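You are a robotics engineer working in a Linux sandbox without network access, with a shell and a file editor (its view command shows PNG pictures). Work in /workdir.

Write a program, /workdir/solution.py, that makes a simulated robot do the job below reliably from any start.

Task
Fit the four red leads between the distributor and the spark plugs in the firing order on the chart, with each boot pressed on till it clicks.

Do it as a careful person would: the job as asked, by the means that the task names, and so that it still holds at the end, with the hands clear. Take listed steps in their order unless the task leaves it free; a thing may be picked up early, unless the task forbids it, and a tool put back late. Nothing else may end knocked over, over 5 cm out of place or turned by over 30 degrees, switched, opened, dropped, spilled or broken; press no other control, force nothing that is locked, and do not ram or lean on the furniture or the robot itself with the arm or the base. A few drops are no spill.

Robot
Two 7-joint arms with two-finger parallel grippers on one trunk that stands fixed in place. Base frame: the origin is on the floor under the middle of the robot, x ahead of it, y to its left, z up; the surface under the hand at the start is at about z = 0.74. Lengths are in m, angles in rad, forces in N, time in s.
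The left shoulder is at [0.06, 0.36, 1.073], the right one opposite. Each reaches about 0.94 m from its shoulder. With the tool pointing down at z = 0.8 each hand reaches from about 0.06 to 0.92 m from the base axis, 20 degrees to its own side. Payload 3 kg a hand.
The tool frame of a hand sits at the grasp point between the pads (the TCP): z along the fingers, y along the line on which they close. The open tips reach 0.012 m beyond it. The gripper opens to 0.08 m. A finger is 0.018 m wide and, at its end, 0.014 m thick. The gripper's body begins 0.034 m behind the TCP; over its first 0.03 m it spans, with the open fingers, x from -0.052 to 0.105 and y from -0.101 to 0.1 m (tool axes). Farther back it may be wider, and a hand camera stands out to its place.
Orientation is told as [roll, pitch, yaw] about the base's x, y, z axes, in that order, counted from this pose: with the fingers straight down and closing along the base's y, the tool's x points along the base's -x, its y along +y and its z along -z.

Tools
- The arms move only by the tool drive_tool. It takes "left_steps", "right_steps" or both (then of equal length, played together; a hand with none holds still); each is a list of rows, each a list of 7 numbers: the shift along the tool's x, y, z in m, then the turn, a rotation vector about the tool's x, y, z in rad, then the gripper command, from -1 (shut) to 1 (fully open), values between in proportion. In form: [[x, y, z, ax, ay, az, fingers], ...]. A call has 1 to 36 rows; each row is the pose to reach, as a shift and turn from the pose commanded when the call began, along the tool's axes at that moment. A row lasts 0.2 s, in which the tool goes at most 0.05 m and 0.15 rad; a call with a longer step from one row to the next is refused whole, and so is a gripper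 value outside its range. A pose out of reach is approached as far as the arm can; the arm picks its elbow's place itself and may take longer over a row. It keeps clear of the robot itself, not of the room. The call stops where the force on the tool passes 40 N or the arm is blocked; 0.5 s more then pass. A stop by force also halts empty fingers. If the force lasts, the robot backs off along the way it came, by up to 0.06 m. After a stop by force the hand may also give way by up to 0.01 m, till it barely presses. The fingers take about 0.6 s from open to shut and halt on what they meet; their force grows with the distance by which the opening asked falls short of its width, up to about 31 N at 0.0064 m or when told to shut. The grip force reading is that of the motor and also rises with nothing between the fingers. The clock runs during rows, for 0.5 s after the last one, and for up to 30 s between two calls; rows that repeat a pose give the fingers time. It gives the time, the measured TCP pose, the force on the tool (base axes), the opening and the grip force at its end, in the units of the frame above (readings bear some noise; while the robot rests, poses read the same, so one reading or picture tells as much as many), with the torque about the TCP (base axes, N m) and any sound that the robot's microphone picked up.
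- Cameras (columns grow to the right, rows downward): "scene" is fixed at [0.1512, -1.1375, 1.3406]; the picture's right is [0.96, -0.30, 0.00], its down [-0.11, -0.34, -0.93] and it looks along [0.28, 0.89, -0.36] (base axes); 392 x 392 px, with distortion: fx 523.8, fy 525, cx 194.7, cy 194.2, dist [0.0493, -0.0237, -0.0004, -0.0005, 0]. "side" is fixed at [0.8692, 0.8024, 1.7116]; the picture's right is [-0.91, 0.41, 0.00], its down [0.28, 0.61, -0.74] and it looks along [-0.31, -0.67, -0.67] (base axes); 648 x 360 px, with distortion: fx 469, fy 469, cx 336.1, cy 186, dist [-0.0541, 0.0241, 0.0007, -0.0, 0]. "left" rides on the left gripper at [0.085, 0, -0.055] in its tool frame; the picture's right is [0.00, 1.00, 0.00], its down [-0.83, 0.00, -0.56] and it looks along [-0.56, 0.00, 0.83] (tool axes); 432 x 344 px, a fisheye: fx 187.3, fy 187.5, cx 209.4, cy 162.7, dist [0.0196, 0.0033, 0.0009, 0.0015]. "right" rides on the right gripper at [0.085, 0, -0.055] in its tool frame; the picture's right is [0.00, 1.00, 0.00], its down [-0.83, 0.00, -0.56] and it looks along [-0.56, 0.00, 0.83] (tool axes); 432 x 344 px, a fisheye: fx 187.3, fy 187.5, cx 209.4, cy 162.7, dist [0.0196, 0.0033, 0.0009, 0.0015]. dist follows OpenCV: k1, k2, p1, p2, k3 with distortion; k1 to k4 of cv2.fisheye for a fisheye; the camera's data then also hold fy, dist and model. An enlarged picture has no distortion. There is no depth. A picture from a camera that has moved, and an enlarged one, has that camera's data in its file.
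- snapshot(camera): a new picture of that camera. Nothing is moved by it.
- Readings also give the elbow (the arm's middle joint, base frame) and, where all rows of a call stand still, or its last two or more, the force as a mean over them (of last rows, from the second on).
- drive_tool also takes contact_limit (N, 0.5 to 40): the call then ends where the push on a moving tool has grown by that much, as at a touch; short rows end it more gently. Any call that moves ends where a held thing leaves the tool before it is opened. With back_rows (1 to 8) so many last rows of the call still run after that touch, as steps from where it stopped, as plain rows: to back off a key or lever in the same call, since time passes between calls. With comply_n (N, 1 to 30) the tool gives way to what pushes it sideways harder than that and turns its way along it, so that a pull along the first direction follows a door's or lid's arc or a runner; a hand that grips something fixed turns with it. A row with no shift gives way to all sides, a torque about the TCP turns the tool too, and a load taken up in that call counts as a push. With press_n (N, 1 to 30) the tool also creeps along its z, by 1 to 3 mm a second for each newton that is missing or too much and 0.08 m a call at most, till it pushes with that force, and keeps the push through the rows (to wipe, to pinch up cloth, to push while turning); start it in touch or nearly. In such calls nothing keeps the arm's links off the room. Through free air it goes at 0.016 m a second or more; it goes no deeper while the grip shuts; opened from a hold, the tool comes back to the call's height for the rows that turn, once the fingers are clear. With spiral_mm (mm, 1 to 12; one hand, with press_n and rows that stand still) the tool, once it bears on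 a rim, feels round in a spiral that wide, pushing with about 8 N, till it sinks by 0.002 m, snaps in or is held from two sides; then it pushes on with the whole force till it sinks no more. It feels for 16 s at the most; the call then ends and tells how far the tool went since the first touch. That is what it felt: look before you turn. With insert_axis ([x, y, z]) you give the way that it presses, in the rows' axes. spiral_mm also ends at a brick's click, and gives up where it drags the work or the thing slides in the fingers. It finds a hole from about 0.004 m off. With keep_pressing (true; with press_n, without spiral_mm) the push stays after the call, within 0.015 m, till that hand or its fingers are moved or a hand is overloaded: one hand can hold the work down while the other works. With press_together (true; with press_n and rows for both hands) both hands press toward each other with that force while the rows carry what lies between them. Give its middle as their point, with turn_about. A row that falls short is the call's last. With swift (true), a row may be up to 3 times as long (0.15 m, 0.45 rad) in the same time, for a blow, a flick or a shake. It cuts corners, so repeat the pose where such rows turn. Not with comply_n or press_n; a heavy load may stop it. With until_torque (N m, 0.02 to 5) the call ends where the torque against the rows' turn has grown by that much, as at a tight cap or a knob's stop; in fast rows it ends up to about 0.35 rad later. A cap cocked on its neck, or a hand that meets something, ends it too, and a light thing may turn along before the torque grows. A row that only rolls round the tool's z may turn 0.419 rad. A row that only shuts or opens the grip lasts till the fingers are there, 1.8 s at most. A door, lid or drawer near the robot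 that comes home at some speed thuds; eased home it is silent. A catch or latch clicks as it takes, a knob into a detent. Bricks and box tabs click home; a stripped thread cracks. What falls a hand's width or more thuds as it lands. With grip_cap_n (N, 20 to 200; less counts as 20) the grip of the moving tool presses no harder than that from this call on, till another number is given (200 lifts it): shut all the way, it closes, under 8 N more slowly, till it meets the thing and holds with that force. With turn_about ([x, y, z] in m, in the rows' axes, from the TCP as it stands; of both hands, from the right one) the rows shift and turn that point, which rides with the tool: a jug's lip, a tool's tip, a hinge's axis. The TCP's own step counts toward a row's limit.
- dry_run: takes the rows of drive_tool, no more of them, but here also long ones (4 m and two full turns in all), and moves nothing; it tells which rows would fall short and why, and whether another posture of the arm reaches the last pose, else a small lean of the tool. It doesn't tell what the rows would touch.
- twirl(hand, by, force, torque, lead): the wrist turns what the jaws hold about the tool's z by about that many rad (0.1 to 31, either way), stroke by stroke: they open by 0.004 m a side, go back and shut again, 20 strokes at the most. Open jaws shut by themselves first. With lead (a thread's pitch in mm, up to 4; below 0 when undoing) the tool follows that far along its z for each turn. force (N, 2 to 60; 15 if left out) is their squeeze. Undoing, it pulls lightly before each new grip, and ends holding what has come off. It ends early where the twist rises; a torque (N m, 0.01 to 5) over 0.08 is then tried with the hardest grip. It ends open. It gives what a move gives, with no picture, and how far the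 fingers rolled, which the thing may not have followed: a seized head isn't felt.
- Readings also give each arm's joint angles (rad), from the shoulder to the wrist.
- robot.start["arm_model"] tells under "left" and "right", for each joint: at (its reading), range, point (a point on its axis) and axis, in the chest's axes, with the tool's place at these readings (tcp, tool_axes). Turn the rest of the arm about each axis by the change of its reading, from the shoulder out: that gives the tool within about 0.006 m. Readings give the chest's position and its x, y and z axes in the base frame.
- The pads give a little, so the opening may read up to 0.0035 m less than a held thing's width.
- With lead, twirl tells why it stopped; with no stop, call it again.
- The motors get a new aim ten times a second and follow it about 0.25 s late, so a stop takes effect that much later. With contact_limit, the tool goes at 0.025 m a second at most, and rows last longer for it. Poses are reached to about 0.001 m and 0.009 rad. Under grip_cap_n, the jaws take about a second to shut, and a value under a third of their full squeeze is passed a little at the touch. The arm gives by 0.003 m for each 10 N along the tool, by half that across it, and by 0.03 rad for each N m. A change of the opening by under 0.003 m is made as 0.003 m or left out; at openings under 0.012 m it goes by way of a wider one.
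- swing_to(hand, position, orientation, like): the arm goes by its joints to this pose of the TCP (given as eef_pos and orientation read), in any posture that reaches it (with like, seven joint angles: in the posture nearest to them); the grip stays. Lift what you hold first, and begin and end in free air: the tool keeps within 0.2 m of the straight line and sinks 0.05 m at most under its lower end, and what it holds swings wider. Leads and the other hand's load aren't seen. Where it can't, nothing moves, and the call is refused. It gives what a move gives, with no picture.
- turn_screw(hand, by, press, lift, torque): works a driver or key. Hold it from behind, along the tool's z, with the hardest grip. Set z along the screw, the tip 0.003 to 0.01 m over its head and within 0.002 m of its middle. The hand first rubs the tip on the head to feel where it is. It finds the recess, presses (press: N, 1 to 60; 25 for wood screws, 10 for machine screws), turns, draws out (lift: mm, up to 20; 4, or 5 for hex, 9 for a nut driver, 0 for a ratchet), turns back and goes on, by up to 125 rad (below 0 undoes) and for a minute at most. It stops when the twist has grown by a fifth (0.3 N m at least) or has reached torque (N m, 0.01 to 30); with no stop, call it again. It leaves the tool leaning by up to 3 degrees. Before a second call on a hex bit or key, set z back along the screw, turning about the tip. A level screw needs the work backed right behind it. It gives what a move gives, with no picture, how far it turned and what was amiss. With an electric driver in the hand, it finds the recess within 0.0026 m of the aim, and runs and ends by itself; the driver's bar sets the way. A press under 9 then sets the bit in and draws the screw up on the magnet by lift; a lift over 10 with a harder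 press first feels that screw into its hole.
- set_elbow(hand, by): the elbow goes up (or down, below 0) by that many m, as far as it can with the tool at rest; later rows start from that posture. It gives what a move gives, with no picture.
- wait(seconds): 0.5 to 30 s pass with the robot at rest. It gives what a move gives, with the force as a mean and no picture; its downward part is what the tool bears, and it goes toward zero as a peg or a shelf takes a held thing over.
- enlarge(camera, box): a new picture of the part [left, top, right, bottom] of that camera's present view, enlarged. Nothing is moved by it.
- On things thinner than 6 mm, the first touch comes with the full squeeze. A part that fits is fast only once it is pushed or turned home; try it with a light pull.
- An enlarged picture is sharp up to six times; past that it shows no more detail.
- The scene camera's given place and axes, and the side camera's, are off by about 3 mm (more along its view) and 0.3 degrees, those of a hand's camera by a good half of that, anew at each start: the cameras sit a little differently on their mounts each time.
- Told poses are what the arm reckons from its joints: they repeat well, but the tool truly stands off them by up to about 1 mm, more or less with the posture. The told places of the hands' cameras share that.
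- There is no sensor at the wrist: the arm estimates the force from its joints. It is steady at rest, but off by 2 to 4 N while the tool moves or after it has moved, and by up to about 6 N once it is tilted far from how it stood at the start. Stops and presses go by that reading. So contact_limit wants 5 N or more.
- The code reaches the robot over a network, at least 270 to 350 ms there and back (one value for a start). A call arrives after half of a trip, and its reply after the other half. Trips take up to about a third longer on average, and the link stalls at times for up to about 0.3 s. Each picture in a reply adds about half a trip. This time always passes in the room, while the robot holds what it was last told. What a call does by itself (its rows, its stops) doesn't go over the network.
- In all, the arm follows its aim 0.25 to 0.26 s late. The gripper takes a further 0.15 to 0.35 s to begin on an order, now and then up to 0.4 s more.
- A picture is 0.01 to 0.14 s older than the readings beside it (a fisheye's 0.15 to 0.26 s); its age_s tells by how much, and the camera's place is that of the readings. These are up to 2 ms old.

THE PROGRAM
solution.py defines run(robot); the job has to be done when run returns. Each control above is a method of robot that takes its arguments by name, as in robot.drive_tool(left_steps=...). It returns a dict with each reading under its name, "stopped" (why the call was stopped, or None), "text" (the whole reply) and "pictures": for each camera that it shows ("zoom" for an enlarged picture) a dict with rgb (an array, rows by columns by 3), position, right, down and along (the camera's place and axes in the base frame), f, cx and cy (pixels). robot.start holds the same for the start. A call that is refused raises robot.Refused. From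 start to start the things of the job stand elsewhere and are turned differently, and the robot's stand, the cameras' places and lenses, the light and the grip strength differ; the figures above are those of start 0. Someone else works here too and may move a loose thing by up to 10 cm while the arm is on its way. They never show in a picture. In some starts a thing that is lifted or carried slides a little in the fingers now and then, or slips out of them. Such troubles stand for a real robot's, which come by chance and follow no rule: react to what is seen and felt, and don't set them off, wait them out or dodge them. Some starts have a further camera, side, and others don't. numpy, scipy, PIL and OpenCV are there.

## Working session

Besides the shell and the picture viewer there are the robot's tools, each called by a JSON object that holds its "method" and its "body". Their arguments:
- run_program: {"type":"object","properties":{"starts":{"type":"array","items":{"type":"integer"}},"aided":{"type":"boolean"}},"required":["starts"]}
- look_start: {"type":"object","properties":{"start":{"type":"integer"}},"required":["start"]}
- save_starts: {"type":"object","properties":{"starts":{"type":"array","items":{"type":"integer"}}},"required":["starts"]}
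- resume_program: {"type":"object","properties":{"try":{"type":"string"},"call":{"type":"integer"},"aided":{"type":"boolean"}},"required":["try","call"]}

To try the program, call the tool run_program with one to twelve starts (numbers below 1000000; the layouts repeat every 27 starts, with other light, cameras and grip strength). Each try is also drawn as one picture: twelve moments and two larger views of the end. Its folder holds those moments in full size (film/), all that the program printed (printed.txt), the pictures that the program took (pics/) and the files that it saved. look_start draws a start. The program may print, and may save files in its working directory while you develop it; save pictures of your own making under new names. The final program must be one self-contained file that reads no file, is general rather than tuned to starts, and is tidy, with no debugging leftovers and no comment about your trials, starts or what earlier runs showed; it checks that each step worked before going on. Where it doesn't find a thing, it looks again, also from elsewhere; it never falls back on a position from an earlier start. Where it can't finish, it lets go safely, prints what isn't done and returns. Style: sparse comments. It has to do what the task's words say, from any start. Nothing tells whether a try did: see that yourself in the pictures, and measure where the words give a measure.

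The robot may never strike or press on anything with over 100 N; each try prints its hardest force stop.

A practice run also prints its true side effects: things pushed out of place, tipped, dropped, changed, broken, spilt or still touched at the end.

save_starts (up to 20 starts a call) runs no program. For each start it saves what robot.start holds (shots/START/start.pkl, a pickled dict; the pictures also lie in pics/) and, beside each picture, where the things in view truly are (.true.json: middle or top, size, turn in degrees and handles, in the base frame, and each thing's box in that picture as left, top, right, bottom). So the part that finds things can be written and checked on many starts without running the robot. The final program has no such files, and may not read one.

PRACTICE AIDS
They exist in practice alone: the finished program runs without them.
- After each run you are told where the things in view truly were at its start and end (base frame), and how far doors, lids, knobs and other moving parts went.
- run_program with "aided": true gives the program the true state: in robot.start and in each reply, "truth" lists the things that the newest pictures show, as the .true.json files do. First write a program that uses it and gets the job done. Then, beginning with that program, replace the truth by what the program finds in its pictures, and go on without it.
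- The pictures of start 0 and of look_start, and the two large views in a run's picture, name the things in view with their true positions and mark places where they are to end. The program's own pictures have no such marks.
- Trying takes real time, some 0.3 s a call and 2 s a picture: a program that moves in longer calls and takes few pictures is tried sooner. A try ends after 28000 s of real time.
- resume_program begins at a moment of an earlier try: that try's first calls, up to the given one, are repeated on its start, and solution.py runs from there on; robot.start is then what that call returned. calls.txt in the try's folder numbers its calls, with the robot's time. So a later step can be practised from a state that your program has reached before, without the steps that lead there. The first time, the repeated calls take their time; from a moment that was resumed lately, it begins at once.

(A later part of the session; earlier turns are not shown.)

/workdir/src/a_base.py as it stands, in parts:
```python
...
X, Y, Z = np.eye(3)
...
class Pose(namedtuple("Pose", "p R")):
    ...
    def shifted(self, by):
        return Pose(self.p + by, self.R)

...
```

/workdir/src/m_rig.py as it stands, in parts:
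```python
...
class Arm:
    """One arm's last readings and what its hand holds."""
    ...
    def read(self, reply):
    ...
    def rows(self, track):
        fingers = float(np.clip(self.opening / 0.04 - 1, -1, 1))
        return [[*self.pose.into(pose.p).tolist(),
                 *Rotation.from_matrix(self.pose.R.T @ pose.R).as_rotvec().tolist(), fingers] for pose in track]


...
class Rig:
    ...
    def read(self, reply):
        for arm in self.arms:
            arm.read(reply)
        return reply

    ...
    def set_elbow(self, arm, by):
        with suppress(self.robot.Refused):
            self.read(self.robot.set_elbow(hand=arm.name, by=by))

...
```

```bash
cd /workdir && cat src/r_job.py
```

```text
ATTEMPTS = 6
CATCH_GAP = 0.06
WATCH_PLACES = [(-0.11, 0.22), (-0.02, 0.15), (0.11, 0.19)]


class Job:
    def __init__(self, robot):
        self.rig = Rig(robot)
        self.site = None
        self.attempt = 0
        self.trying = None

    @property
    def holders(self):
        return [arm for arm in self.rig.arms if arm.boot]

    def go(self, paths, **options):
        holders = self.holders
        arrived = self.rig.move(paths, **options)
        if holders != self.holders:
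            raise Trouble("the lead slipped out of the fingers")
        if not arrived:
            raise Trouble("an arm did not get where it was sent")

    def watch_pose(self, arm, ahead, aside):
        return Pose(self.site.spot(ahead, arm.side * aside, CLEAR_Z), aimed(arm.inward, np.radians(100)))

    def park_pose(self, arm):
        return Pose(self.site.spot(-0.05, arm.side * 0.36, 1.22), aimed(arm.inward, np.radians(80)))

    def park(self, *arms):
        self.go({arm: [self.park_pose(arm)] for arm in arms})
        for arm in arms:
            self.rig.relax(arm)

    def survey_site(self):
        """Finds the engine and its chart, reads the chart and calibrates the cameras."""
        rig = self.rig
        for ahead, dip in ((0.38, 70), (0.32, 85), (0.46, 75), (0.28, 60)):
            rig.move({arm: [Pose(np.array([ahead, arm.side * 0.2, CARRY_Z]), aimed(0, np.radians(dip)))]
                      for arm in rig.arms})
            wide = [rig.look(arm) for arm in rig.arms]
            rough = find_head(wide)
            if rough is None:
                continue
            head = standing(*rough)
            sheets = [rig.look(arm, head.out([0.26, 0, 0.12]), 0.26) for arm in rig.arms]
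            chart = find_chart(wide, [rough[0] + 0.25, rough[1], 0], [0.15, 0.25, 0.4])
            wiring = chart is not None and read_chart(sheets, standing(*chart))
            if not wiring:
                continue
            groups = [[rig.look(arm, head.out(TIPS), 0.03)] for arm in rig.arms]
            for forth, aside, z, dip in ((-0.09, 0.2, CLEAR_Z, 100), (-0.03, 0.16, 1.0, 55)):
                rig.move({arm: [Pose(np.array([rough[0] + forth, rough[1] + arm.side * aside, z]),
                                     aimed(arm.inward, np.radians(dip)))] for arm in rig.arms})
                for arm, group in zip(rig.arms, groups):
                    group.append(rig.look(arm, head.out(TIPS[TIPS[:, 1] * arm.side > -0.03]), 0.02))
            self.rise()
            record("head", left=groups[0], right=groups[1], rough=rough) #D
            if found := fit_head(groups, rough):
                rig.mounts = dict(zip(rig.arms, found[1]))
                note("head", found[0].p * 1000, found[1], wiring) #D
                return Site(found[0], standing(*chart), wiring)
        raise Trouble("the engine or its chart could not be made out")

    def rise(self):
        self.rig.move({arm: [arm.pose.at_height(max(arm.pose.p[2], CARRY_Z))] for arm in self.rig.arms}, step=0.025)

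    def inspect(self):
        """Notes where the chart stands now, and which terminals show their brass again."""
        rig, site = self.rig, self.site
        self.park(*rig.arms)
        self.go({arm: [self.watch_pose(arm, *WATCH_PLACES[0])] for arm in rig.arms})
        wide = [rig.look(arm) for arm in rig.arms]
        before = [*site.chart.p[:2], np.arctan2(site.chart.R[1, 0], site.chart.R[0, 0])]
        chart = find_chart(wide, before, [0.1, 0.1, 0.2])
        note("chart", None if chart is None else chart - before) #D
        if chart is not None and norm((chart - before)[:2]) > 0.02:
            site.chart = standing(*chart)
        if site.seated:
            views = [rig.look(arm, site.tips, 0.03) for arm in rig.arms]
            record("bare", views=views, site=site) #D
            misses = np.array([brass_misses(view, site.tips - BRASS_DROP * Z) for view in views])
            site.seated -= set(np.flatnonzero(misses.max(0) < 0.003).tolist())

    def find_leads(self):
        """The loose boots, each with its cable; later attempts look from elsewhere and more widely."""
        rig, site = self.rig, self.site
        shift, margin = [(0, 0.21), (0.03, 0.26), (-0.03, 0.32)][self.attempt % 3]
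        places = {arm: [self.watch_pose(arm, ahead + shift, aside + shift) for ahead, aside in WATCH_PLACES]
                  for arm in rig.arms}
        views = {arm: [] for arm in rig.arms}
        for number in range(len(WATCH_PLACES)):
            self.go({arm: [places[arm][number]] for arm in rig.arms})
            for arm in rig.arms:
                views[arm].append(rig.look(arm, site.spot(-0.01, arm.side * 0.19, BENCH), margin))
        everything = sum(views.values(), [])
        record("leads", views=everything, site=site) #D
        found = sum((find_boots(group, site.is_open) for group in views.values()), [])
        leads = []
        for score, boot in sorted(found, key=lambda pair: -pair[0]):
            if all(norm(boot.middle - lead.boot.middle) > 0.016 for lead in leads):
                cable, red = trace_cable(everything, boot)
                if red[:15].mean() > 0.5:
                    leads.append(Lead(boot, cable, score))
        return leads

    def showing(self, holder, held, spent=0.0, plan=None, share=0.0):
        """How this hand shows its lead to the other, both turned by that share toward their stances."""
        site, catcher = self.site, self.rig.other(holder)
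        if not plan:
            return showing(held, spent, site.head.p, heading(holder.inward), holder.inward, catcher.inward)
        mine, other = (site.tips[plan[arm].terminal] for arm in (holder, catcher))
        return showing(held, spent, (mine + other) / 2, unit(across(other - mine, Z)),
                       *(arm.inward + share * (plan[arm].yaw - arm.inward) for arm in (holder, catcher)))

    def lifting(self, arm, pose, held, spent):
        """The way of a hand that has taken a lead at this pose: up, and on to where it shows it."""
        shown = self.showing(arm, held, spent).holder
        return [pose.at_height(SHOW_Z - 0.08), Pose(np.append(pose.p[:2], shown.p[2]), shown.R), shown]

    def choose_grasp(self, leads, plan):
        """The best grasp on a loose lead, with the arm for it and that arm's whole way."""
        grasps = [grasp for lead in leads for grasp in pick_options(self.site, lead, leads)]
        options = []
        for grasp, arm in product(grasps, self.rig.arms):
            way = [grasp.pose.at_height(CLEAR_Z), grasp.pose, *self.lifting(arm, grasp.pose, grasp.held, grasp.spent)]
            cost = (grasp.cost + 0.4 * angle_between(grasp.pose.R[:, 1], way[-1].R[:, 1]) ** 2
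                    + 0.8 * abs(plan[self.rig.other(arm)].yaw + arm.inward)
                    + 4 * max(0, -arm.side * grasp.pose.p[1] - 0.1))
            options.append((cost, grasp, arm, way))
        for _, grasp, arm, way in sorted(options, key=lambda option: option[0])[:60]:
            if not self.rig.shortfall({arm: [way[0], grasp.pose.shifted(-0.01 * Z), *way[2:]]}):
                return grasp, arm, way
        raise Trouble("no loose lead was found that a hand can take")

    def pick(self, plan):
        """Takes a lead off the bench and holds it up."""
        rig = self.rig
        leads = self.find_leads()
        self.park(*rig.arms)
        grasp, arm, way = self.choose_grasp(leads, plan)
        pose, boot = grasp.pose, grasp.lead.boot
        note("pick", len(leads), arm.name, grasp.cost, grasp.spent, np.degrees(np.arcsin(grasp.held.axis[2])), boot.middle, "err", boot_error(boot)) #D
        arm.opening, arm.way_out, self.trying = grasp.gap, way[:1], pose
        views = []
        for path in ([way[0], pose.shifted(0.13 * Z)], [pose.shifted(0.04 * Z)]):
            self.go({arm: path})
            views.append(rig.look(arm, boot.middle, 0.055))
        record("close", views=views, boot=boot) #D
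        lying = abs(boot.middle[2] - BENCH - BOOT_RADIUS) < 0.001
        found, match = fit_boot(views, boot, [0.003, 0.003, 0.0005 if lying else 0.004, 0.06, 0.06, 0.005 if lying else 0.1])
        note("close", match, "err", boot_error(found)) #D
        if not grasp.spent:
            if match < 0.5:
                raise Trouble("the lead is no longer where it was seen")
            pose = pose.shifted(found.middle - boot.middle)
        rig.move({arm: [pose.shifted(0.025 * Z), pose]}, contact_limit=8)
        if norm(arm.pose.p - pose.p) > 0.005:
            raise Trouble("the fingers met something on the way down")
        self.shut(arm, grasp.held, grasp.spent)
        self.go({arm: way[2:3]}, step=0.025)
        arm.way_out, self.trying = [], None
        self.go({arm: way[3:]}, step=0.025)

    def shut(self, arm, held, spent=0.0):
        opening, width = arm.opening, 2 * (CABLE_RADIUS if spent else BOOT_RADIUS)
        self.rig.set_opening(arm, 0)
        note("shut", arm.name, arm.gap) #D
        if not width - 0.0035 < arm.gap < width + 0.002:
            self.rig.set_opening(arm, opening)
            raise Trouble("the fingers did not close on the lead")
        arm.boot, arm.spent = held, spent

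    def let_go(self, arm, opening):
        arm.boot = None
        self.rig.set_opening(arm, opening)

    def measure_grip(self, arm):
        """Sees how the boot sits in the hand; True if it can be pressed on like that."""
        view = self.rig.look(arm, arm.pose.out(arm.boot.at(0.026)), 0.04).seen_from(arm.pose)
        record("grip", views=[view], boot=arm.boot, pose=arm.pose) #D
        boot, match = fit_boot([view], arm.boot, [0.007, 0.001, 0.007, 0.15, 0.02, 0.15])
        note("grip", arm.name, match, "fault", grip_fault(boot), "err", boot_error(boot.out_of(arm.pose), arm.pose)) #D
        if match > 0.55:
            arm.boot = Boot(boot.neck * [1, 0, 1], unit(boot.axis * [1, 0, 1]))
        return match > 0.55 and grip_fault(arm.boot) < 1 and arm.gap > 0.0145

    def catch(self, holder, shown):
        """The holder lets the lead hang toward the other hand, which takes the free boot."""
        rig, catcher = self.rig, self.rig.other(holder)
        catcher.opening = CATCH_GAP
        self.go({holder: [shown.holder]}, step=0.025)
        views, expected = [], shown.boot.middle
        for eye in shown.eyes + [eye.shifted(-0.03 * Z).backed(0.04) for eye in shown.eyes[::-1]]:
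            self.go({catcher: [eye]})
            views.append(rig.look(catcher, expected, 0.07 + 0.025 * len(views)))
            found = find_boots(views, lambda points: norm(points - expected) < 0.04 * (len(views) + 1), 10) if views[1:] else []
            if found := [(score - 3 * norm(boot.middle - expected), boot) for score, boot in found if boot.middle[2] > 1.02]:
                break
        else:
            record("hang", views=views, expected=expected) #D
            raise Trouble("the free end of the lead was not found")
        record("hang", views=views, expected=expected) #D
        boot = max(found, key=lambda pair: pair[0])[1]
        note("hang", len(views), len(found), "off", boot.middle - expected, np.degrees(angle_between(boot.axis, -Z)), "err", boot_error(boot)) #D
        forward = across(shown.eyes[0].R[:, 2], Z)
        pose = grasp_on(boot.at(HOLD), boot.axis, forward, SLANT)
        catcher.way_out = [pose.backed(0.09)]
        self.go({catcher: [pose.backed(0.09), pose.backed(0.05)]})
        views.append(rig.look(catcher, boot.middle, 0.05))
        record("near", views=views[-1:], boot=boot) #D
        boot, match = fit_boot(views[-1:], *search_boot(views, boot, [0.006] * 3 + [0.1] * 3)[:1], [0.002] * 3 + [0.04] * 3)
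        note("near", match, "err", boot_error(boot)) #D
        if match < 0.5:
            raise Trouble("the free end of the lead is no longer where it was seen")
        pose = grasp_on(boot.at(HOLD), boot.axis, forward, SLANT)
        self.go({catcher: [pose.backed(0.035), pose]}, step=0.02)
        self.shut(catcher, GOOD_GRIP)
        catcher.way_out = []

    def hand_over(self, keeper):
        """With both ends held up side by side, the other hand lets go of its end."""
        giver = self.rig.other(keeper)
        self.go({arm: [self.showing(arm, arm.boot, arm.spent).holder] for arm in self.rig.arms}, step=0.025)
        self.let_go(giver, CATCH_GAP)
        self.go({giver: [giver.pose.backed(0.05)]})
        self.park(giver)

    def way_to(self, stance, held=GOOD_GRIP):
        return approach(held, self.site.seat(stance.terminal), stance.yaw)

    def shortfall(self, ways):
        """The arms that could not take these ways to their seats in turn, with some margin at the end."""
        first, second = ways
        one, two = ([*way, Pose(way.home.p - 0.008 * Z, way.home.R @ turn(Y, -0.05))] for way in ways.values())
        one += [one[1], one[0], self.park_pose(first)]
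        return self.rig.shortfall({first: one, second: two[:1] + two[1:2] * (len(one) - 2) + two[1:]})

    def grip_both(self, giver, plan):
        """Leaves a boot well held in each hand, with the cable untwisted for the planned stances."""
        rig, keeper = self.rig, self.rig.other(giver)
        self.park(keeper)
        self.catch(giver, self.showing(giver, giver.boot, giver.spent))
        self.hand_over(keeper)
        for share in (1, 0.7, 0.4, 0):
            shown = self.showing(keeper, keeper.boot, 0, plan, share)
            ways = {keeper: [shown.holder], giver: [Pose(giver.pose.p, shown.eyes[0].R), *shown.eyes, shown.catcher]}
            if not rig.shortfall(ways):
                break
        note("share", share) #D
        self.go({arm: way[:1] for arm, way in ways.items()}, step=0.025)
        # With its elbow on top, an arm that points ahead would run out of wrist travel.
        for arm in rig.arms:
            if np.cos(plan[arm].yaw) > 0.5:
                rig.set_elbow(arm, [-0.12, -0.25, -0.05][self.attempt % 3])
        self.catch(keeper, shown)

    def push_home(self, arm, home):
        """Feels the boot onto the tip below it and pushes in small steps; True once it clicks."""
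        rig = self.rig
        self.go({arm: [home.shifted((SEAT_DEPTH + 0.002) * Z)]}, step=0.005)
        reply = rig.send({arm: [arm.pose] * 3}, press_n=12, spiral_mm=4, insert_axis=(-Z @ arm.pose.R).tolist())
        note("spiral", arm.pose.p - home.p, arm.force, (reply["stopped"] or "")[29:70]) #D
        if arm.pose.p[2] - home.p[2] > 0.016 or norm(across(arm.pose.p - home.p, Z)) > 0.007:
            return False
        forces = [] #D
        for _ in range(20):
            height = arm.pose.p[2] - home.p[2]
            if "snap" in reply["text"] or height < -0.005 or not arm.boot:
                break
            step = 0.003 if height > 0.006 and arm.force[2] < 12 else 0.0012
            reply = rig.send({arm: [arm.pose.shifted(-step * Z)] * 2})
            forces.append(f"{1000 * (arm.pose.p[2] - home.p[2]):.1f}:{arm.force[2]:.0f}") #D
            if reply["stopped"]:
                break
        note("push", "snap" in reply["text"], *forces) #D
        return "snap" in reply["text"]

    def press_on(self, arm, stance):
        """From behind its terminal, presses the boot on till it clicks, lets go and leaves."""
        rig, site = self.rig, self.site
        for offset in (0, 0.002, -0.002):
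            good, way = self.measure_grip(arm), self.way_to(stance, arm.boot)
            if not good or room(way[2:], RELEASE_GAP, site.hard()) < -0.002:
                raise Trouble("the boot has shifted in the fingers")
            arm.way_out, self.trying = [way.behind], way.home
            self.go({arm: [way.ready]}, step=0.02)
            if self.measure_grip(arm) and norm(arm.pose.out(arm.boot.mouth) - site.tips[stance.terminal]) < 0.022:
                way = self.way_to(stance, arm.boot)
                arm.way_out = [way.ready, way.behind]
                self.go({arm: [way.ready]})
                if self.push_home(arm, way.home.shifted(offset * heading(stance.yaw))):
                    break
            self.go({arm: arm.way_out}, step=0.008)
        else:
            raise Trouble("the boot did not click")
        site.seated.add(stance.terminal)
        rig.send({arm: [arm.pose.shifted(0.0002 * max(arm.force[2] - 4, 0) * Z)] * 2})
        self.let_go(arm, RELEASE_GAP)
        arm.way_out, self.trying = [way.behind, way.top], None
        self.go({arm: [arm.pose.backed(0.03), way.behind]}, step=0.015)
        self.go({arm: [way.top, self.park_pose(arm)]})
        arm.way_out = []

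    def pull_off(self, arm, stance):
        """Takes a boot off its terminal again, to fit its lead anew."""
        rig, way = self.rig, self.way_to(stance)
        self.park(arm)
        arm.opening, arm.way_out, self.trying = RELEASE_GAP, [way.behind, way.top], way.home
        self.go({arm: [way.top, way.behind]})
        arm.way_out.insert(0, way.home.backed(0.03))
        self.go({arm: [way.home.backed(0.03), way.home]}, contact_limit=10)
        self.shut(arm, GOOD_GRIP)
        for _ in range(12):
            if rig.send({arm: [arm.pose.shifted(0.0015 * Z)] * 2})["stopped"] or arm.gap < 0.0145:
                break
            note("pull", arm.pose.p - way.home.p, arm.force) #D
            if arm.pose.p[2] > way.home.p[2] + 0.006 and arm.force[2] > -10:
                self.site.seated.discard(stance.terminal)
                arm.way_out, self.trying = [way.ready, way.behind], None
                return self.back_out()
        self.let_go(arm, RELEASE_GAP)
        raise Trouble("a boot would not come off again")

    def back_out(self):
        """Each hand leaves the way it came; empty ones park."""
        for arm in self.rig.arms:
            for pose in arm.way_out + ([] if arm.boot else [self.park_pose(arm)]):
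                if pose.p[2] > CLEAR_Z > arm.pose.p[2]:
                    self.rig.move({arm: [arm.pose.at_height(CLEAR_Z)]}, step=0.02)
                self.rig.move({arm: [pose]}, step=0.02)
            arm.way_out = []

    def fit_lead(self, pair):
        rig, site = self.rig, self.site
        ends = zip(rig.arms, sorted(pair, key=lambda terminal: -site.tips[terminal, 1]))
        ends = dict(sorted(ends, key=lambda end: -end[1]))
        site.cables.pop(pair, None)
        if not self.holders:
            self.park(*rig.arms)
        plan = plan_stances(site, dict.fromkeys(ends, GOOD_GRIP), ends, self.shortfall)
        note("plan", *[f"{a.name[0]}{s.terminal}@{np.degrees(s.yaw):.0f}:{s.cost:.1f}" for a, s in plan.items()]) #D
        for arm in ends:
            if ends[arm] in site.seated:
                self.pull_off(arm, plan[arm])
        if self.holders:
            self.rise()
        else:
            self.pick(plan)
        if len(self.holders) == 2:
            self.hand_over(min(rig.arms, key=lambda arm: grip_fault(arm.boot) + (arm.gap < 0.0145)))
        if not self.holders:
            raise Trouble("the lead slipped out of the fingers")
        self.grip_both(self.holders[0], plan)
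        if not all([self.measure_grip(arm) for arm in ends]):
            raise Trouble("a boot sits badly in the fingers")
        plan = plan_stances(site, {arm: arm.boot for arm in ends}, ends, self.shortfall)
        note("plan", *[f"{a.name[0]}{s.terminal}@{np.degrees(s.yaw):.0f}:{s.cost:.1f}" for a, s in plan.items()]) #D
        self.go({arm: self.way_to(plan[arm], arm.boot)[:2] for arm in ends}, step=0.025)
        for arm in ends:
            self.press_on(arm, plan[arm])
        site.cables[pair] = arch(*(site.seat(terminal).neck for terminal in pair))

    def put_down(self):
        """Lays a lead that can't be fitted on the bench in front of the engine."""
        rig, site = self.rig, self.site
        for arm in self.holders[1:]:
            self.let_go(arm, CATCH_GAP)
        for arm in self.holders:
            if all((tower in site.seated) == (plug in site.seated) for tower, plug in site.wiring):
                self.rise()
                self.back_out()
                low = Pose(site.spot(-0.11, arm.side * 0.17, BENCH + 0.025), aimed(arm.inward, np.radians(90)))
                high = low.shifted(0.24 * Z + 0.13 * heading(arm.inward))
                rig.move({arm: [high.at_height(SHOW_Z), high, low.shifted(0.08 * Z)]}, step=0.02)
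                rig.move({arm: [low]}, contact_limit=8)
            self.let_go(arm, 0.03)
        self.back_out()

    def unfitted(self):
        """The pairs of terminals still to join: rear towers before front ones, inner plugs before outer."""
        return sorted((pair for pair in self.site.wiring if not self.site.seated.issuperset(pair)),
                      key=lambda pair: (-TIPS[pair[0], 0], abs(TIPS[pair[1], 1])))

    def run(self):
        self.site = site = self.survey_site()
        attempts = dict.fromkeys(site.wiring, 0)
        pair = None
        for _ in range(5 * ATTEMPTS):
            try:
                if not self.holders:
                    self.inspect()
                    pair = next((pair for pair in self.unfitted() if attempts[pair] < ATTEMPTS), None)
                    if pair is None:
                        break
                self.attempt = attempts[pair]
                attempts[pair] += 1
                self.fit_lead(pair)
            except Trouble as trouble:
                print("Trying again:", trouble)
                note("TROUBLE", trouble) #D
                site.failures += [self.trying] if self.trying else []
                self.trying = None
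                self.back_out()
                if self.holders and attempts[pair] == ATTEMPTS:
                    self.put_down()
        self.put_down()
        for tower, plug in self.unfitted():
            print(f"Not done: the lead for plug {plug - 3} is not fitted.")


def run(robot):
    try:
        Job(robot).run()
    except Trouble as trouble:
        print("Not done:", trouble)
```

```bash
cd /workdir && cat src/b_head.py; cat dev/hook.py dev/build.sh dev/ed.py dev/n.sh dev/L.py dev/v7.py dev/x7.py
```

```text
def find_head(views):
    """Rough x, y and yaw of the blue cylinder head, or None."""
    def outline(grow, z):
        hx, hy = HEAD_HALF + grow
        sides = grid([-hx, hx], np.linspace(-hy, hy, 11), [z]).reshape(-1, 3)
        ends = grid(np.linspace(-hx, hx, 5), [-hy, hy], [z]).reshape(-1, 3)
        return np.vstack([sides, ends])

    inner, outer = outline(-0.007, HEAD_TOP), outline(0.012, HEAD_TOP)

    def score(poses):
        return (mean_over(views, "blue", place(poses, inner)).mean(1)
                - 0.7 * mean_over(views, "blue", place(poses, outer)).mean(1))

    poses = grid(np.arange(0.25, 0.8, 0.02), np.arange(-0.3, 0.31, 0.025),
                 np.arange(-0.6, 0.61, 0.15)).reshape(-1, 3)
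    pose, fit = search_pose(score, poses[score(poses).argmax()], [0.02, 0.03, 0.15], 4)
    return pose if fit > 0.2 else None


def brass_misses(view, points):
    return view.brass_spots.query(view.project(points))[0] / view.scale(points)


def calibrate(groups, rough):
    """The head's x, y and yaw and each camera's mounting error, from the brass in its group of views."""
    spread = np.array([0.02, 0.02, 0.1, 0.0005] + [0.0017, 0.0017, 0.0025, 0.003, 0.003, 0.003] * len(groups))

    def sights(scaled):
        values = scaled * spread
        tips = standing(*(rough + values[:3])).out(TIPS + (values[3] - BRASS_DROP) * Z)
        return [(view.corrected(error), tips) for group, error in zip(groups, values[4:].reshape(-1, 6))
                for view in group]

    def residuals(scaled, matches):
        miss = np.vstack([((view.project(tips) - spots) / view.scale(tips)[:, None])[near]
                          for (view, tips), (spots, near) in zip(sights(scaled), matches)]) / 0.0007
        return np.append(np.sign(miss) * np.sqrt(2 * np.log1p(miss ** 2 / 2)), scaled)

    scaled = np.zeros(len(spread))
    for gate in (0.006, 0.003, 0.002):
        matches = [(view.brass_spots.data[view.brass_spots.query(view.project(tips))[1]],
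                    brass_misses(view, tips) < gate) for view, tips in sights(scaled)]
        scaled = least_squares(residuals, scaled, args=(matches,)).x
    values = scaled * spread
    return rough + values[:3], values[4:].reshape(-1, 6)


def fit_head(groups, rough):
    """The head's pose, from the brass tips of its eight terminals, and the cameras' errors; or None."""
    views, tips = sum(groups, []), TIPS - BRASS_DROP * Z

    def score(poses):
        return sum(np.exp(-(brass_misses(view, place(poses, tips)) / 0.006) ** 2).sum(1) for view in views)

    pose, _ = search_pose(score, rough, [0.021, 0.03, 0.1], 5)
    seen = sum(brass_misses(view, standing(*pose).out(tips)) < 0.005 for view in views)
    if (seen > 0).sum() < 7 or seen.sum() < 14:
        return None
    pose, errors = calibrate(groups, pose)
    head = standing(*pose)
    labels = [mean_over(views, "light", head.out([(side * 0.026, y + dy, HEAD_TOP)
                                                  for _, y in PLUGS for dy in (-0.006, 0.006)])).mean()
              for side in (-1, 1)]
    return head if labels[0] > labels[1] else standing(*pose[:2], pose[2] + np.pi), errors


CHART_LEAN = np.radians(62.5)
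CHART_TOWERS = [(0.0275, 0.1025), (-0.0275, 0.1025), (0.0275, 0.1575), (-0.0275, 0.1575)]
CHART_PLUGS = [(0.1625, 0.13), (0.092, 0.13), (-0.092, 0.13), (-0.1625, 0.13)]


def on_chart(spots):
    """Chart-frame points for places on the sheet, given as (to the left, up the slope)."""
    left, up = np.moveaxis(np.asarray(spots, float), -1, 0)
    return np.stack([up * np.cos(CHART_LEAN), left, up * np.sin(CHART_LEAN)], -1)


def find_chart(views, around, spans):
    """x, y and yaw of the chart's foot, by matching a sketch of its drawing, or None."""
    def matcher(step):
        spots = grid(np.arange(-0.2, 0.201, step), np.arange(0.04, 0.22, step)).reshape(-1, 2)
        rings = norm(spots[:, None] - np.array(CHART_TOWERS + CHART_PLUGS)).min(1)
        disc = (norm(spots - [0, 0.13]) < 0.056) & (rings > 0.016)
        paper = (rings < 0.016) | (np.abs(spots[:, 1] - 0.13) > 0.075)
        sketch = np.where(disc, -1.0, np.where(paper, 0.25, 0.0))
        points = on_chart(spots)

        def score(poses):
            total = 0
            for view in views:
                shade = view.sample(view.light - 0.7 * view.red, place(poses, points))
                seen = np.isfinite(shade)
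                count = seen.sum(1, keepdims=True) + 1e-9
                a, b = np.nan_to_num(shade), sketch * seen
                a, b = (unit((c - c.sum(1, keepdims=True) / count) * seen) for c in (a, b))
                total = total + (a * b).sum(1) * np.sqrt(seen.mean(1))
            return total / len(views)
        return score

    steps = np.array([0.025, 0.025, 0.2])
    poses = around + grid(*[np.arange(-span, span + 1e-6, step)
                            for span, step in zip(spans, steps)]).reshape(-1, 3)
    pose = poses[matcher(0.02)(poses).argmax()]
    pose, fit = search_pose(matcher(0.007), pose, steps, 4)
    return pose if fit > 0.5 else None


def read_chart(views, chart):
    """The plug for each tower, by matching the digits on the drawn cap with the plugs', or None."""
    def patch(view, spot, wide, high):
        spots = spot + 0.001 * grid(np.arange(-wide, wide + 1), np.arange(-high, high + 1))
        return view.sample(view.light, chart.out(on_chart(spots))).astype(np.float32)

    alike = np.zeros((4, 4))
    for tower, plug in product(range(4), repeat=2):
        scores = []
        for view in views:
            digit = patch(view, CHART_TOWERS[tower], 8, 10)
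            field = patch(view, CHART_PLUGS[plug], 14, 15)
            if np.isfinite(digit).all() and np.isfinite(field).all():
                scores.append(cv2.matchTemplate(field, digit, cv2.TM_CCOEFF_NORMED).max())
        alike[tower, plug] = max(scores, default=0)
    plugs = linear_sum_assignment(alike, maximize=True)[1]
    clear = (alike.argmax(1) == plugs) & (alike.max(1) > 0.7)
    return [(tower, 4 + plug) for tower, plug in enumerate(plugs.tolist())] if clear.sum() >= 3 else None




import pickle as _pk, time as _tm
_LOG=[]; _ST={'truth':[], 't':0}
def _fmt(v):
    if isinstance(v,np.ndarray): return '['+' '.join(f'{x*1000:.1f}' if abs(v).max()<0.2 else f'{x:.2f}' for x in v.ravel())+']'
    if isinstance(v,float): return f'{v:.3g}'
    return str(v)
def note(*a):
    with open('notes.txt','a') as f: f.write(f"{_ST['t']:.0f} c{_ST.get('n',0)} "+' '.join(map(_fmt,a))+'\n')
def _slim(v):
    if isinstance(v,View):
        return ('V',dict(rgb=cv2.imencode('.png',np.clip(v.rgb,0,255).astype(np.uint8))[1],hidden=np.packbits(v.hidden),**{k:getattr(v,k) for k in('size','position','axes','focal','centre','model','dist')},truth=getattr(v,'truth',None)))
    if isinstance(v,list): return [_slim(x) for x in v]
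    if isinstance(v,Boot): return ('B',*v)
    if isinstance(v,Pose): return ('P',*v)
    if isinstance(v,Site): return ('S',tuple(v.head),tuple(v.chart),v.wiring,set(v.seated),dict(v.cables))
    return v
def record(tag,**kw):
    with open('log.pkl','ab') as f: _pk.dump((tag,{k:_slim(v) for k,v in kw.items()},_ST['truth']),f)
def true_boots(truth):
    ends=[np.array(l['corners'])[k] for l in truth if l['name']=='red plug lead' for k in (0,2)]
    out=[]
    for b in truth:
        if b['name']=='lead boot':
            m=np.array(b['centre']); e=min(ends,key=lambda e:abs(norm(e-m)-0.022)) if ends else m+0.022*Z
            a=unit(m-e) if abs(norm(e-m)-0.022)<0.004 else np.full(3,np.nan)
            out.append((Boot(m-0.024*a,a),m,b['tilt']))
    return out
def true_boot(p):
    return min(true_boots(_ST['truth']),key=lambda b:norm(b[1]-p))[0]
def boot_error(boot,pose=None):
    tb=true_boots(_ST['truth'])
    if not tb: return '-'
    b,m,t=min(tb,key=lambda b:norm(b[1]-boot.middle)); e=boot.middle-m
    return _fmt(e if pose is None else e@pose.R)+f' tilt {np.degrees(np.arccos(min(1,abs(boot.axis[2])))):.0f}/{min(t,180-t)}'
class _Proxy:
    def __init__(s,r): s.r=r; s.start=r.start; s.Refused=r.Refused
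    def __getattr__(s,n):
        def call(**kw):
            r=getattr(s.r,n)(**kw); _ST['n']=_ST.get('n',0)+1
            if 't' in r: _ST['t']=r['t']
            if r.get('pictures') and 'truth' in r:
                new=r['truth']; _ST['truth']=new+[b for b in _ST['truth'] if _ST.get('tt')==_ST['t'] and all(b['centre']!=c['centre'] for c in new)]; _ST['tt']=_ST['t']
            if n in('drive_tool','swing_to') and (r['stopped'] and 'spiral_mm' not in kw or 'out of reach' in r['text'] or 'would meet' in r['text']):
                note('!!',r['stopped'],[l for l in r['text'].split('\n') if 'reach' in l or 'meet' in l])
            return r
        return call
_look=Rig.look
def _look2(s,*a,**k):
    v=_look(s,*a,**k); v.truth=_ST['truth']; return v
Rig.look=_look2
_run=run
def run(robot): _run(_Proxy(robot))
#!/bin/bash
cd /workdir; cat src/*.py > solution.py
for f in "$@"; do cat dev/$f.py >> solution.py; done
python3 -m py_compile solution.py
import os
os.chdir('/workdir')
def sub(f,a,b,n=1):
    s=open(f).read(); assert s.count(a)>=1,(f,a); open(f,'w').write(s.replace(a,b) if n==0 else s.replace(a,b,n))
def between(f,a,b,new):
    s=open(f).read(); i=s.index(a); j=s.index(b,i) if b else len(s); open(f,'w').write(s[:i]+new+s[j:])
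A,B,C,D,E,M,R=['src/'+n+'.py' for n in 'a_base b_head c_leads d_site e_stance m_rig r_job'.split()]
#!/bin/bash
# n.sh run pattern
for d in /workdir/runs/$1_start*; do echo "== $(basename $d) $(tail -n 1 $d/printed.txt | cut -c1-150)"; grep -E "${2:-.}" $d/notes.txt | cut -c1-${3:-200}; done
import sys,glob,json,pickle,time,os
sys.path.insert(0,'/workdir/dev')
exec(''.join(open(f).read() for f in sorted(glob.glob('/workdir/src/*.py'))))
from mont import mont
np.set_printoptions(precision=4,suppress=True,linewidth=200)
def loadv(path):
    c=json.load(open(path[:-4]+'.json')); c['rgb']=cv2.imread(path)[:,:,::-1].copy(); v=View(c); v.path=path; return v
def startof(k): return pickle.load(open(f'/workdir/shots/{k}/start.pkl','rb'))
def truthof(k):
    t={}
    for f in glob.glob(f'/workdir/shots/{k}/pics/*.true.json'):
        j=json.load(open(f))
        for b in (j if isinstance(j,list) else j.get('things',[])): t[(b['name'],tuple(b['centre']))]=b
    return list(t.values())
def bgr(v): return np.ascontiguousarray(v.rgb[:,:,::-1].astype(np.uint8))
def dots(im,v,P,col=(0,255,255),r=1,s=1):
    for u in v.project(np.reshape(P,(-1,3))):
        if np.isfinite(u).all() and abs(u).max()<5000: cv2.circle(im,(int((u[0]+.5)*s*16-8),int((u[1]+.5)*s*16-8)),r*16,col,-1,cv2.LINE_AA,4)
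    return im
def runviews(run):
    d=glob.glob(f'/workdir/runs/{run}')[0]+'/pics/'
    P={}
    for f in sorted(glob.glob(d+'*.png')):
        if not os.path.exists(f[:-4]+'.json'): continue
        c=json.load(open(f[:-4]+'.json')); c['rgb']=cv2.imread(f)[:,:,::-1].copy(); P[os.path.basename(f)[:-4]]=c
    G={n:white_balance(P['000_'+n]) for n in ('left','right','scene','side') if '000_'+n in P}
    out={}
    for n,c in P.items():
        cam=n[4:] if n[4:]!='zoom' else c.get('camera',c.get('of'))
        out[n]=View(c,G.get(cam,(G['left']+G['right'])/2)); out[n].name=n
    return out
def selfhide(v,gap=0.08):
    A=np.array([[0,1,0],[-0.829,0,-0.559],[-0.559,0,0.829]]); R=v.axes.T@A; U,_,W=np.linalg.svd(R); R=U@W
    v.tool=Pose(v.position-R@[0.085,0,-0.055],R); v.hide_hand(v.tool,gap,9); return v
def tri(obs):
    A=np.zeros((3,3)); b=np.zeros(3)
    for v,uv in obs:
        d=v.ray(uv); M=np.eye(3)-np.outer(d,d); A+=M; b+=M@v.position
    return np.linalg.solve(A,b)
KS=(0,1,2,3,6,7,12,13,16,19,20,21)
def surveyviews(k):
    V=runviews(f'013_start{k}'); N=[n for n in V if n[:3]!='000']
    names=['oL','oR','cL','hL','cR','hR','aL','zL','aR','zR','bL','bR','scene']
    W={a:V[n] for a,n in zip(names,N)}
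    for a in names[:-1]: selfhide(W[a])
    return W
exec(open('/workdir/dev/hook.py').read().split('class _Proxy')[0])
def _fat(v):
    if isinstance(v,list): return [_fat(x) for x in v]
    if isinstance(v,tuple) and v and isinstance(v[0],str):
        if v[0]=='V':
            w=View.__new__(View); w.__dict__.update(v[1]); w.rgb=cv2.imdecode(w.rgb,1).astype(np.float32); w.hidden=np.unpackbits(w.hidden)[:w.rgb[...,0].size].reshape(w.rgb.shape[:2]); return w
        if v[0]=='B': return Boot(*v[1:])
        if v[0]=='P': return Pose(*v[1:])
        if v[0]=='S':
            s=Site(Pose(*v[1]),Pose(*v[2]),v[3]); s.seated=v[4]; s.cables=v[5]; return s
    return v
def logs(pat,*tags):
    for f in sorted(glob.glob(f'/workdir/runs/{pat}/log.pkl')+glob.glob(f'/workdir/runs/{pat}/*/log.pkl')):
        with open(f,'rb') as fh:
            i=0
            while True:
                try: tag,kw,truth=pickle.load(fh)
                except EOFError: break
                if tag in tags:
                    d={k:_fat(v) for k,v in kw.items()}; d.update(tag=tag,truth=truth,run=f.split('/')[3].replace('start',''),i=i); i+=1
                    yield type('E',(),d)
__all__=[n for n in globals() if not n.startswith('__')]
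from L import *
from v6 import pic
ims=[]
for run,idx in eval(sys.argv[1]):
    e=list(logs(run,'leads'))[idx]
    for v in e.views:
        im=bgr(v); im[v.hidden>0]//=2
        ims.append(cv2.resize(im,(320,320),interpolation=cv2.INTER_AREA))
mont(ims,6,'m1.png')

def run(robot):
    s=robot.start; arm=Arm.__new__(Arm); arm.name='right'; arm.boot=None; arm.read(s); arm.opening=0
    def step(d,n=2,**k):
        r=robot.drive_tool(right_steps=arm.rows([arm.pose.shifted(d*Z)]*n),**k); arm.read(r)
        print(r['t'],np.round(arm.pose.p*1000,1),np.round(arm.force),np.round(arm.joints,2),r['right_elbow'],(r['stopped'] or '')[:70],'snap' in r['text'])
    print(s['t'],arm.pose.p,arm.joints,s['right_elbow'])
    step(0,3,press_n=12,spiral_mm=4,insert_axis=(-Z@arm.pose.R).tolist())
    for i in range(8): step(-0.0012)
```

View /workdir/dev/m1.png

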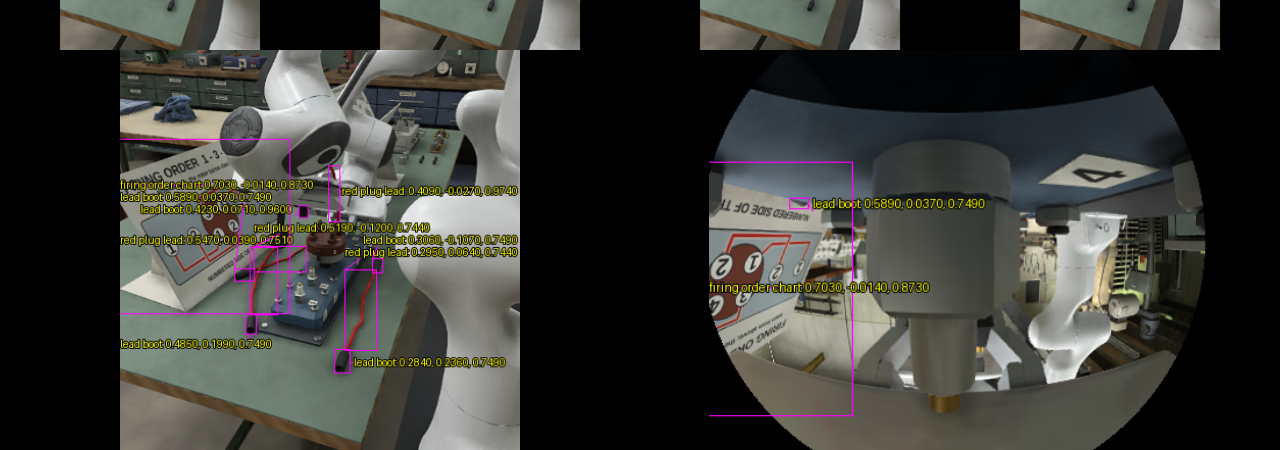

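```bash
cd /workdir && cat runs/023_start2/printed.txt | cut -c1-250; tail -n 12 runs/023_start2/calls.txt | cut -c1-300; grep -nE "push|spiral|!!|plan" runs/022_start2/notes.txt | cut -c1-220; grep -nE "push|spiral|!!|plan" runs/018_start3/notes.txt | cut -c1-220 | head -20
```

```text
122.9 [ 0.3999 -0.0867  0.8591] [ 1.515  0.347 -1.082  2.662  1.881  1.21  -2.698] [0.1411, -0.2201, 1.3572]
128.9 [399.7 -87.7 844.7] [-2. -0. -0.] [ 1.49  0.4  -1.04  2.65  1.9   1.21 -2.7 ] [0.1439, -0.206, 1.3477] stopped in row 3 (right hand): it sank and bears again, or is held fro False
130.1 [399.7 -87.8 844.7] [-2. -0.  4.] [ 1.49  0.4  -1.04  2.65  1.9   1.21 -2.7 ] [0.1439, -0.206, 1.3477]  False
131.3 [399.8 -87.7 844.1] [-1. -2.  5.] [ 1.5   0.39 -1.04  2.65  1.9   1.19 -2.7 ] [0.1431, -0.206, 1.3489]  False
133.0 [399.9 -88.  843.8] [-3.  2.  8.] [ 1.49  0.39 -1.04  2.65  1.91  1.19 -2.69] [0.1431, -0.206, 1.3489]  False
134.7 [400.2 -88.4 843. ] [-1. -0. -1.] [ 1.5   0.39 -1.04  2.65  1.91  1.18 -2.69] [0.1431, -0.206, 1.3489] stopped in row 2 (right hand): the force on the tool passed its limit  False
135.9 [400.2 -88.4 843. ] [-2. -2.  5.] [ 1.5   0.39 -1.04  2.65  1.91  1.18 -2.69] [0.1431, -0.206, 1.3489]  False
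137.2 [400.2 -88.3 842.7] [-10.   2.  29.] [ 1.5   0.39 -1.04  2.65  1.91  1.18 -2.69] [0.143, -0.2049, 1.3492]  False
138.5 [400.  -88.8 841.7] [-1.  0.  1.] [ 1.5   0.39 -1.04  2.65  1.91  1.17 -2.69] [0.1421, -0.206, 1.3489] stopped in row 2 (right hand): the force on the tool passed its limit  False
139.7 [400.  -88.8 841.7] [-0.  1.  2.] [ 1.5   0.39 -1.04  2.65  1.91  1.17 -2.69] [0.1421, -0.206, 1.3489]  False
72 119.8 s enlarge
73 121.3 s drive_tool
74 122.9 s drive_tool
75 128.9 s drive_tool
76 130.1 s drive_tool
77 131.3 s drive_tool
78 133.0 s drive_tool
79 134.7 s drive_tool
80 135.9 s drive_tool
81 137.2 s drive_tool
82 138.5 s drive_tool
83 139.7 s drive_tool
3:25 c20 plan r6@90:0.0 l2@-90:0.0
17:111 c68 plan r6@90:0.0 l2@-90:0.0
20:128 c75 spiral [-0.2 -2.5 8.5] [-1.80 -2.10 0.90] : the force on the tool passed its limit 
21:130 c76 !! stopped in row 2 (right hand): the force on the tool passed its limit at 45 N (the readings are from after the stop); the commanded pose is now the measured one []
22:130 c76 push False 7.3:-0
25:145 c83 spiral [-0.4 -2.5 6.3] [-0.30 -0.90 1.90] : it sank and bears again, or is held fro
26:152 c88 !! stopped in row 2 (right hand): the force on the tool passed its limit at 53 N (the readings are from after the stop); the commanded pose is now the measured one []
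27:152 c88 push True 6.3:12 5.3:18 4.9:20 2.9:17 1.3:-0
30:177 c98 spiral [-0.1 2.0 1.2] [0.60 -0.20 0.60]  it sank and bears again, or is held from
31:183 c103 push True 1.2:3 1.2:6 1.2:9 0.4:13 -0.6:12
41:200 c124 plan r7@0:0.3 l3@-185:0.4
65:292 c185 plan r7@0:0.3 l3@-185:0.4
68:313 c192 spiral [-1.3 0.6 6.7] [-1.60 -0.20 -0.90] : it sank and bears again, or is held fro
69:320 c198 push True 6.7:7 6.4:12 5.8:15 5.3:18 3.6:16 2.2:16
72:345 c208 spiral [1.2 -0.2 3.0] [2.40 2.40 0.50]  it sank and bears again, or is held from
73:354 c216 push True 3.0:3 3.0:6 3.0:12 2.9:15 2.2:16 0.8:15 0.0:15 -1.1:15
77:377 c230 plan l5@-90:0.0 r1@15:0.2
81:411 c248 !! None ['left hand out of reach, approached as far as the arm can: row 6 (row 6: joint 2, 4 at its end (1 is at the shoulder); short by 0.016 m and 0.0 rad)']
83:416 c251 plan l5@-90:0.0 r1@15:0.2
95:464 c283 plan l5@-135:0.1 r1@15:0.2
98:483 c290 spiral [0.9 1.4 4.4] [0.30 -1.60 1.80]  it sank and bears again, or is held from
99:490 c296 push True 4.4:5 4.4:8 4.1:14 2.7:14 2.3:14 0.8:14
102:510 c306 spiral [0.2 0.9 5.1] [-0.50 -0.50 -0.20] : it sank and bears again, or is held fro
103:521 c315 push True 5.1:3 5.0:7 5.0:10 5.0:13 4.7:16 4.1:19 3.7:21 1.3:16 0.2:17
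107:542 c329 plan l4@-140:0.1 r0@-5:0.4
113:591 c358 plan l4@-140:0.1 r0@-5:0.4
119:632 c385 plan l4@-140:0.1 r0@-5:0.4
127:686 c416 plan l4@-140:0.1 r0@-5:0.4
133:737 c445 plan l4@-140:0.1 r0@-5:0.4
139:779 c473 plan l4@-140:0.1 r0@-5:0.4
3:19 c17 plan r6@90:0.0 l2@-90:0.0
20:112 c62 plan r6@90:0.0 l2@-90:0.0
23:132 c69 spiral [-0.3 0.3 3.5] [0.70 3.60 -2.80] : it sank and bears again, or is held fro
24:142 c77 !! stopped in row 1 (right hand): the force on the tool passed its limit at 45 N (the readings are from after the stop); the commanded pose is now the measured one []
25:142 c77 push False 3.5:0 3.5:4 3.5:7 3.0:12 3.0:14 2.4:16 0.8:13 -0.2:-4
28:154 c84 spiral [-0.4 2.3 11.1] [1.00 0.40 -0.70] : it sank and bears again, or is held fro
29:168 c95 push True 8.5:-2 6.2:2 4.0:5 3.7:7 3.4:10 2.8:13 2.7:15 2.2:17 0.3:13 0.2:16 -1.9:15
32:187 c105 spiral [-0.1 -1.2 2.4] [0.50 2.30 -0.40]  it sank and bears again, or is held from
33:195 c111 push True 2.4:3 2.4:6 2.4:8 0.9:8 0.4:9 -1.3:10
35:206 c120 plan r7@-5:1.2 l3@-185:0.4
54:306 c167 plan r7@-5:1.1 l3@-180:0.3
57:323 c174 spiral [0.2 0.7 5.0] [-0.40 0.50 -1.60] : it sank and bears again, or is held fro
58:334 c183 push True 5.0:2 5.0:5 5.0:8 4.9:10 4.7:13 4.2:16 3.8:18 2.0:16 1.0:16
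61:358 c193 spiral [-0.0 -0.1 2.0] [2.30 1.20 0.00]  it sank and bears again, or is held from
62:366 c199 push True 2.0:2 2.0:5 2.0:11 1.9:14 0.5:13 -1.2:12
64:379 c208 plan l5@-90:0.0 r1@10:0.4
83:476 c255 plan l5@-135:0.1 r1@-15:1.3
86:496 c262 spiral [6.4 5.4 0.2] [1.50 2.40 2.10]  it sank and bears again, or is held from
87:511 c274 !! stopped in row 2 (left hand): the force on the tool passed its limit at 40 N (the readings are from after the stop); the commanded pose is now the measured one []
88:511 c274 push False 0.2:4 0.2:7 0.1:10 0.1:16 -0.0:19 -0.0:22 -0.1:25 -0.3:28 -0.3:33 -0.7:35 -1.0:34 -1.7:1
```

```bash
cd /workdir && cat > dev/x8.py <<'EOF'

def run(robot):
    s=robot.start; arm=Arm.__new__(Arm); arm.name='right'; arm.boot=None; arm.read(s); arm.opening=0
    def show(r): print(r['t'],np.round(arm.pose.p*1000,1),np.round(arm.force),np.round(r['right_ft_torque'],2),np.round(arm.joints,2),r['right_elbow'],(r['stopped'] or '')[29:70],'snap' in r['text'])
    def step(d,n=2,**k):
        r=robot.drive_tool(right_steps=arm.rows([arm.pose.shifted(d*Z)]*n),**k); arm.read(r); show(r)
    top=arm.pose
    step(0,3,press_n=12,spiral_mm=4,insert_axis=(-Z@arm.pose.R).tolist())
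    for i in range(6): step(-0.0012)
    r=robot.drive_tool(right_steps=arm.rows([top]*3)); arm.read(r); show(r)
    r=robot.set_elbow(hand='right',by=-0.05); arm.read(r); show(r)
    step(0,3,press_n=12,spiral_mm=4,insert_axis=(-Z@arm.pose.R).tolist())
    for i in range(10): step(-0.0012)
EOF
dev/build.sh x8
```

```text
(no output)
```

{"method": "resume_program", "body": {"try": "022_start2", "call": 74, "aided": true}}

```text
start 2: the program ran to its end; ended at 158 s after 20 calls; force stops 2, the hardest at 41 N; side effects: ht boot1a is still touched; ht boot1b is still touched; picture: runs/024_start2/film.png
truly, at the start (base frame, m): red plug lead middle [0.26, 0.132, 0.744]; lead boot middle [0.253, 0.304, 0.749], turned -2.0 degrees; lead boot middle [0.268, -0.04, 0.749], turned -5.0 degrees; red plug lead middle [0.295, 0.064, 0.744]; lead boot middle [0.284, 0.236, 0.749], turned -2.0 degrees; lead boot middle [0.306, -0.107, 0.749], turned -172.0 degrees; red plug lead middle [0.547, 0.039, 0.751]; lead boot middle [0.485, 0.199, 0.749], turned 23.0 degrees; lead boot middle [0.576, -0.129, 0.75], turned -175.0 degrees; red plug lead middle [0.519, -0.12, 0.744]; lead boot middle [0.589, 0.037, 0.749], turned 23.0 degrees; lead boot middle [0.463, -0.282, 0.749], turned 163.0 degrees; firing order chart middle [0.703, -0.014, 0.873], turned -96.0 degrees; brown mailer right lid wing middle [0.722, -0.442, 0.741], turned to 0.0 degrees (shut 90.0, open 0.0)
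truly, at the end (base frame, m): red plug lead middle [0.409, -0.027, 0.973]; lead boot middle [0.423, 0.071, 0.96], turned -107.0 degrees; lead boot middle [0.4, -0.085, 0.837], turned -91.0 degrees; red plug lead middle [0.295, 0.064, 0.744]; lead boot middle [0.284, 0.236, 0.749], turned -2.0 degrees; lead boot middle [0.306, -0.107, 0.749], turned -172.0 degrees; red plug lead middle [0.547, 0.039, 0.751]; lead boot middle [0.485, 0.199, 0.749], turned 23.0 degrees; lead boot middle [0.576, -0.129, 0.75], turned -175.0 degrees; red plug lead middle [0.519, -0.12, 0.744]; lead boot middle [0.589, 0.037, 0.749], turned 23.0 degrees; firing order chart middle [0.703, -0.014, 0.873], turned -96.0 degrees
truly, parts that move: brown mailer right lid wing turns from 90 (shut) to 0 (open) degrees: 0 at the start, 0 to 0 on the way, 0 at the end
9 -1.04  2.65  1.9   1.19 -2.7 ] [0.1431, -0.206, 1.3489]  False
133.0 [399.9 -88.  843.8] [-3.  2.  8.] [ 0.04  0.41 -0.05] [ 1.49  0.39 -1.04  2.65  1.91  1.19 -2.69] [0.1431, -0.206, 1.3489]  False
134.7 [400.2 -88.4 843. ] [-1. -0. -1.] [-0.2   0.08 -0.08] [ 1.5   0.39 -1.04  2.65  1.91  1.18 -2.69] [0.1431, -0.206, 1.3489] : the force on the tool passed its limit  False
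135.9 [400.2 -88.4 843. ] [-2. -2.  5.] [-0.06  0.18  0.  ] [ 1.5   0.39 -1.04  2.65  1.91  1.18 -2.69] [0.1431, -0.206, 1.3489]  False
137.2 [400.2 -88.3 842.7] [-10.   2.  29.] [-3.89 -0.04 -1.07] [ 1.5   0.39 -1.04  2.65  1.91  1.18 -2.69] [0.143, -0.2049, 1.3492]  False
138.6 [399.7 -86.8 856.7] [-0. -1. -0.] [-0.08  0.15 -0.23] [ 1.49  0.35 -1.06  2.66  1.88  1.2  -2.7 ] [0.1441, -0.2208, 1.3559]  False
140.1 [400.  -86.7 856.8] [-0. -2. -0.] [ 0.01  0.27 -0.01] [ 1.78  0.69 -1.31  2.68  2.03  1.51 -2.6 ] [0.0941, -0.1319, 1.3038]  False
145.6 [399.8 -88.2 843.9] [-0. -1.  0.] [-0.07  0.04  0.13] [ 1.77  0.7  -1.28  2.67  2.04  1.48 -2.59] [0.0942, -0.126, 1.2989] : it sank and bears again, or is held fro False
146.8 [399.8 -88.3 843.9] [-1. -2.  4.] [-0.07  0.07  0.13] [ 1.77  0.7  -1.28  2.67  2.04  1.48 -2.6 ] [0.0942, -0.126, 1.2989]  False
148.0 [399.8 -88.3 843.9] [-1. -2.  7.] [-0.04  0.08  0.13] [ 1.76  0.7  -1.28  2.67  2.04  1.48 -2.6 ] [0.095, -0.1262, 1.299]  False
149.2 [399.9 -88.3 843.8] [-2. -2. 11.] [-0.03  0.09  0.13] [ 1.76  0.7  -1.28  2.67  2.04  1.48 -2.6 ] [0.095, -0.126, 1.2981]  False
150.4 [400.1 -88.  842.8] [-9.  6. 17.] [-0.4   0.48 -0.13] [ 1.77  0.7  -1.28  2.67  2.04  1.47 -2.59] [0.0939, -0.126, 1.2979]  False
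151.7 [400.2 -88.2 842.5] [-1.  1. -1.] [-0.17  0.2  -0.13] [ 1.77  0.7  -1.28  2.67  2.03  1.46 -2.58] [0.093, -0.1261, 1.2979] : the force on the tool passed its limit  False
152.9 [400.2 -88.2 842.5] [-2.  1.  3.] [-0.16  0.22 -0.15] [ 1.77  0.7  -1.28  2.67  2.03  1.46 -2.58] [0.093, -0.1261, 1.2979]  False
154.2 [400.2 -88.3 842.5] [-3.  1.  7.] [-0.13  0.23 -0.16] [ 1.77  0.7  -1.28  2.67  2.03  1.47 -2.59] [0.094, -0.126, 1.298]  False
155.4 [400.2 -88.2 842.3] [-6. -0. 13.] [-0.11  0.21 -0.06] [ 1.77  0.7  -1.28  2.67  2.04  1.46 -2.58] [0.0929, -0.1259, 1.2978]  False
156.6 [400.1 -88.3 841.6] [-2. -2. 12.] [ 0.01  0.24 -0.04] [ 1.78  0.71 -1.28  2.67  2.04  1.45 -2.58] [0.0921, -0.1251, 1.2981]  False
158.3 [400.1 -88.6 841.4] [0. 0. 1.] [-0.31  0.35 -0.13] [ 1.78  0.7  -1.28  2.67  2.04  1.45 -2.58] [0.0911, -0.126, 1.2979]  False
```

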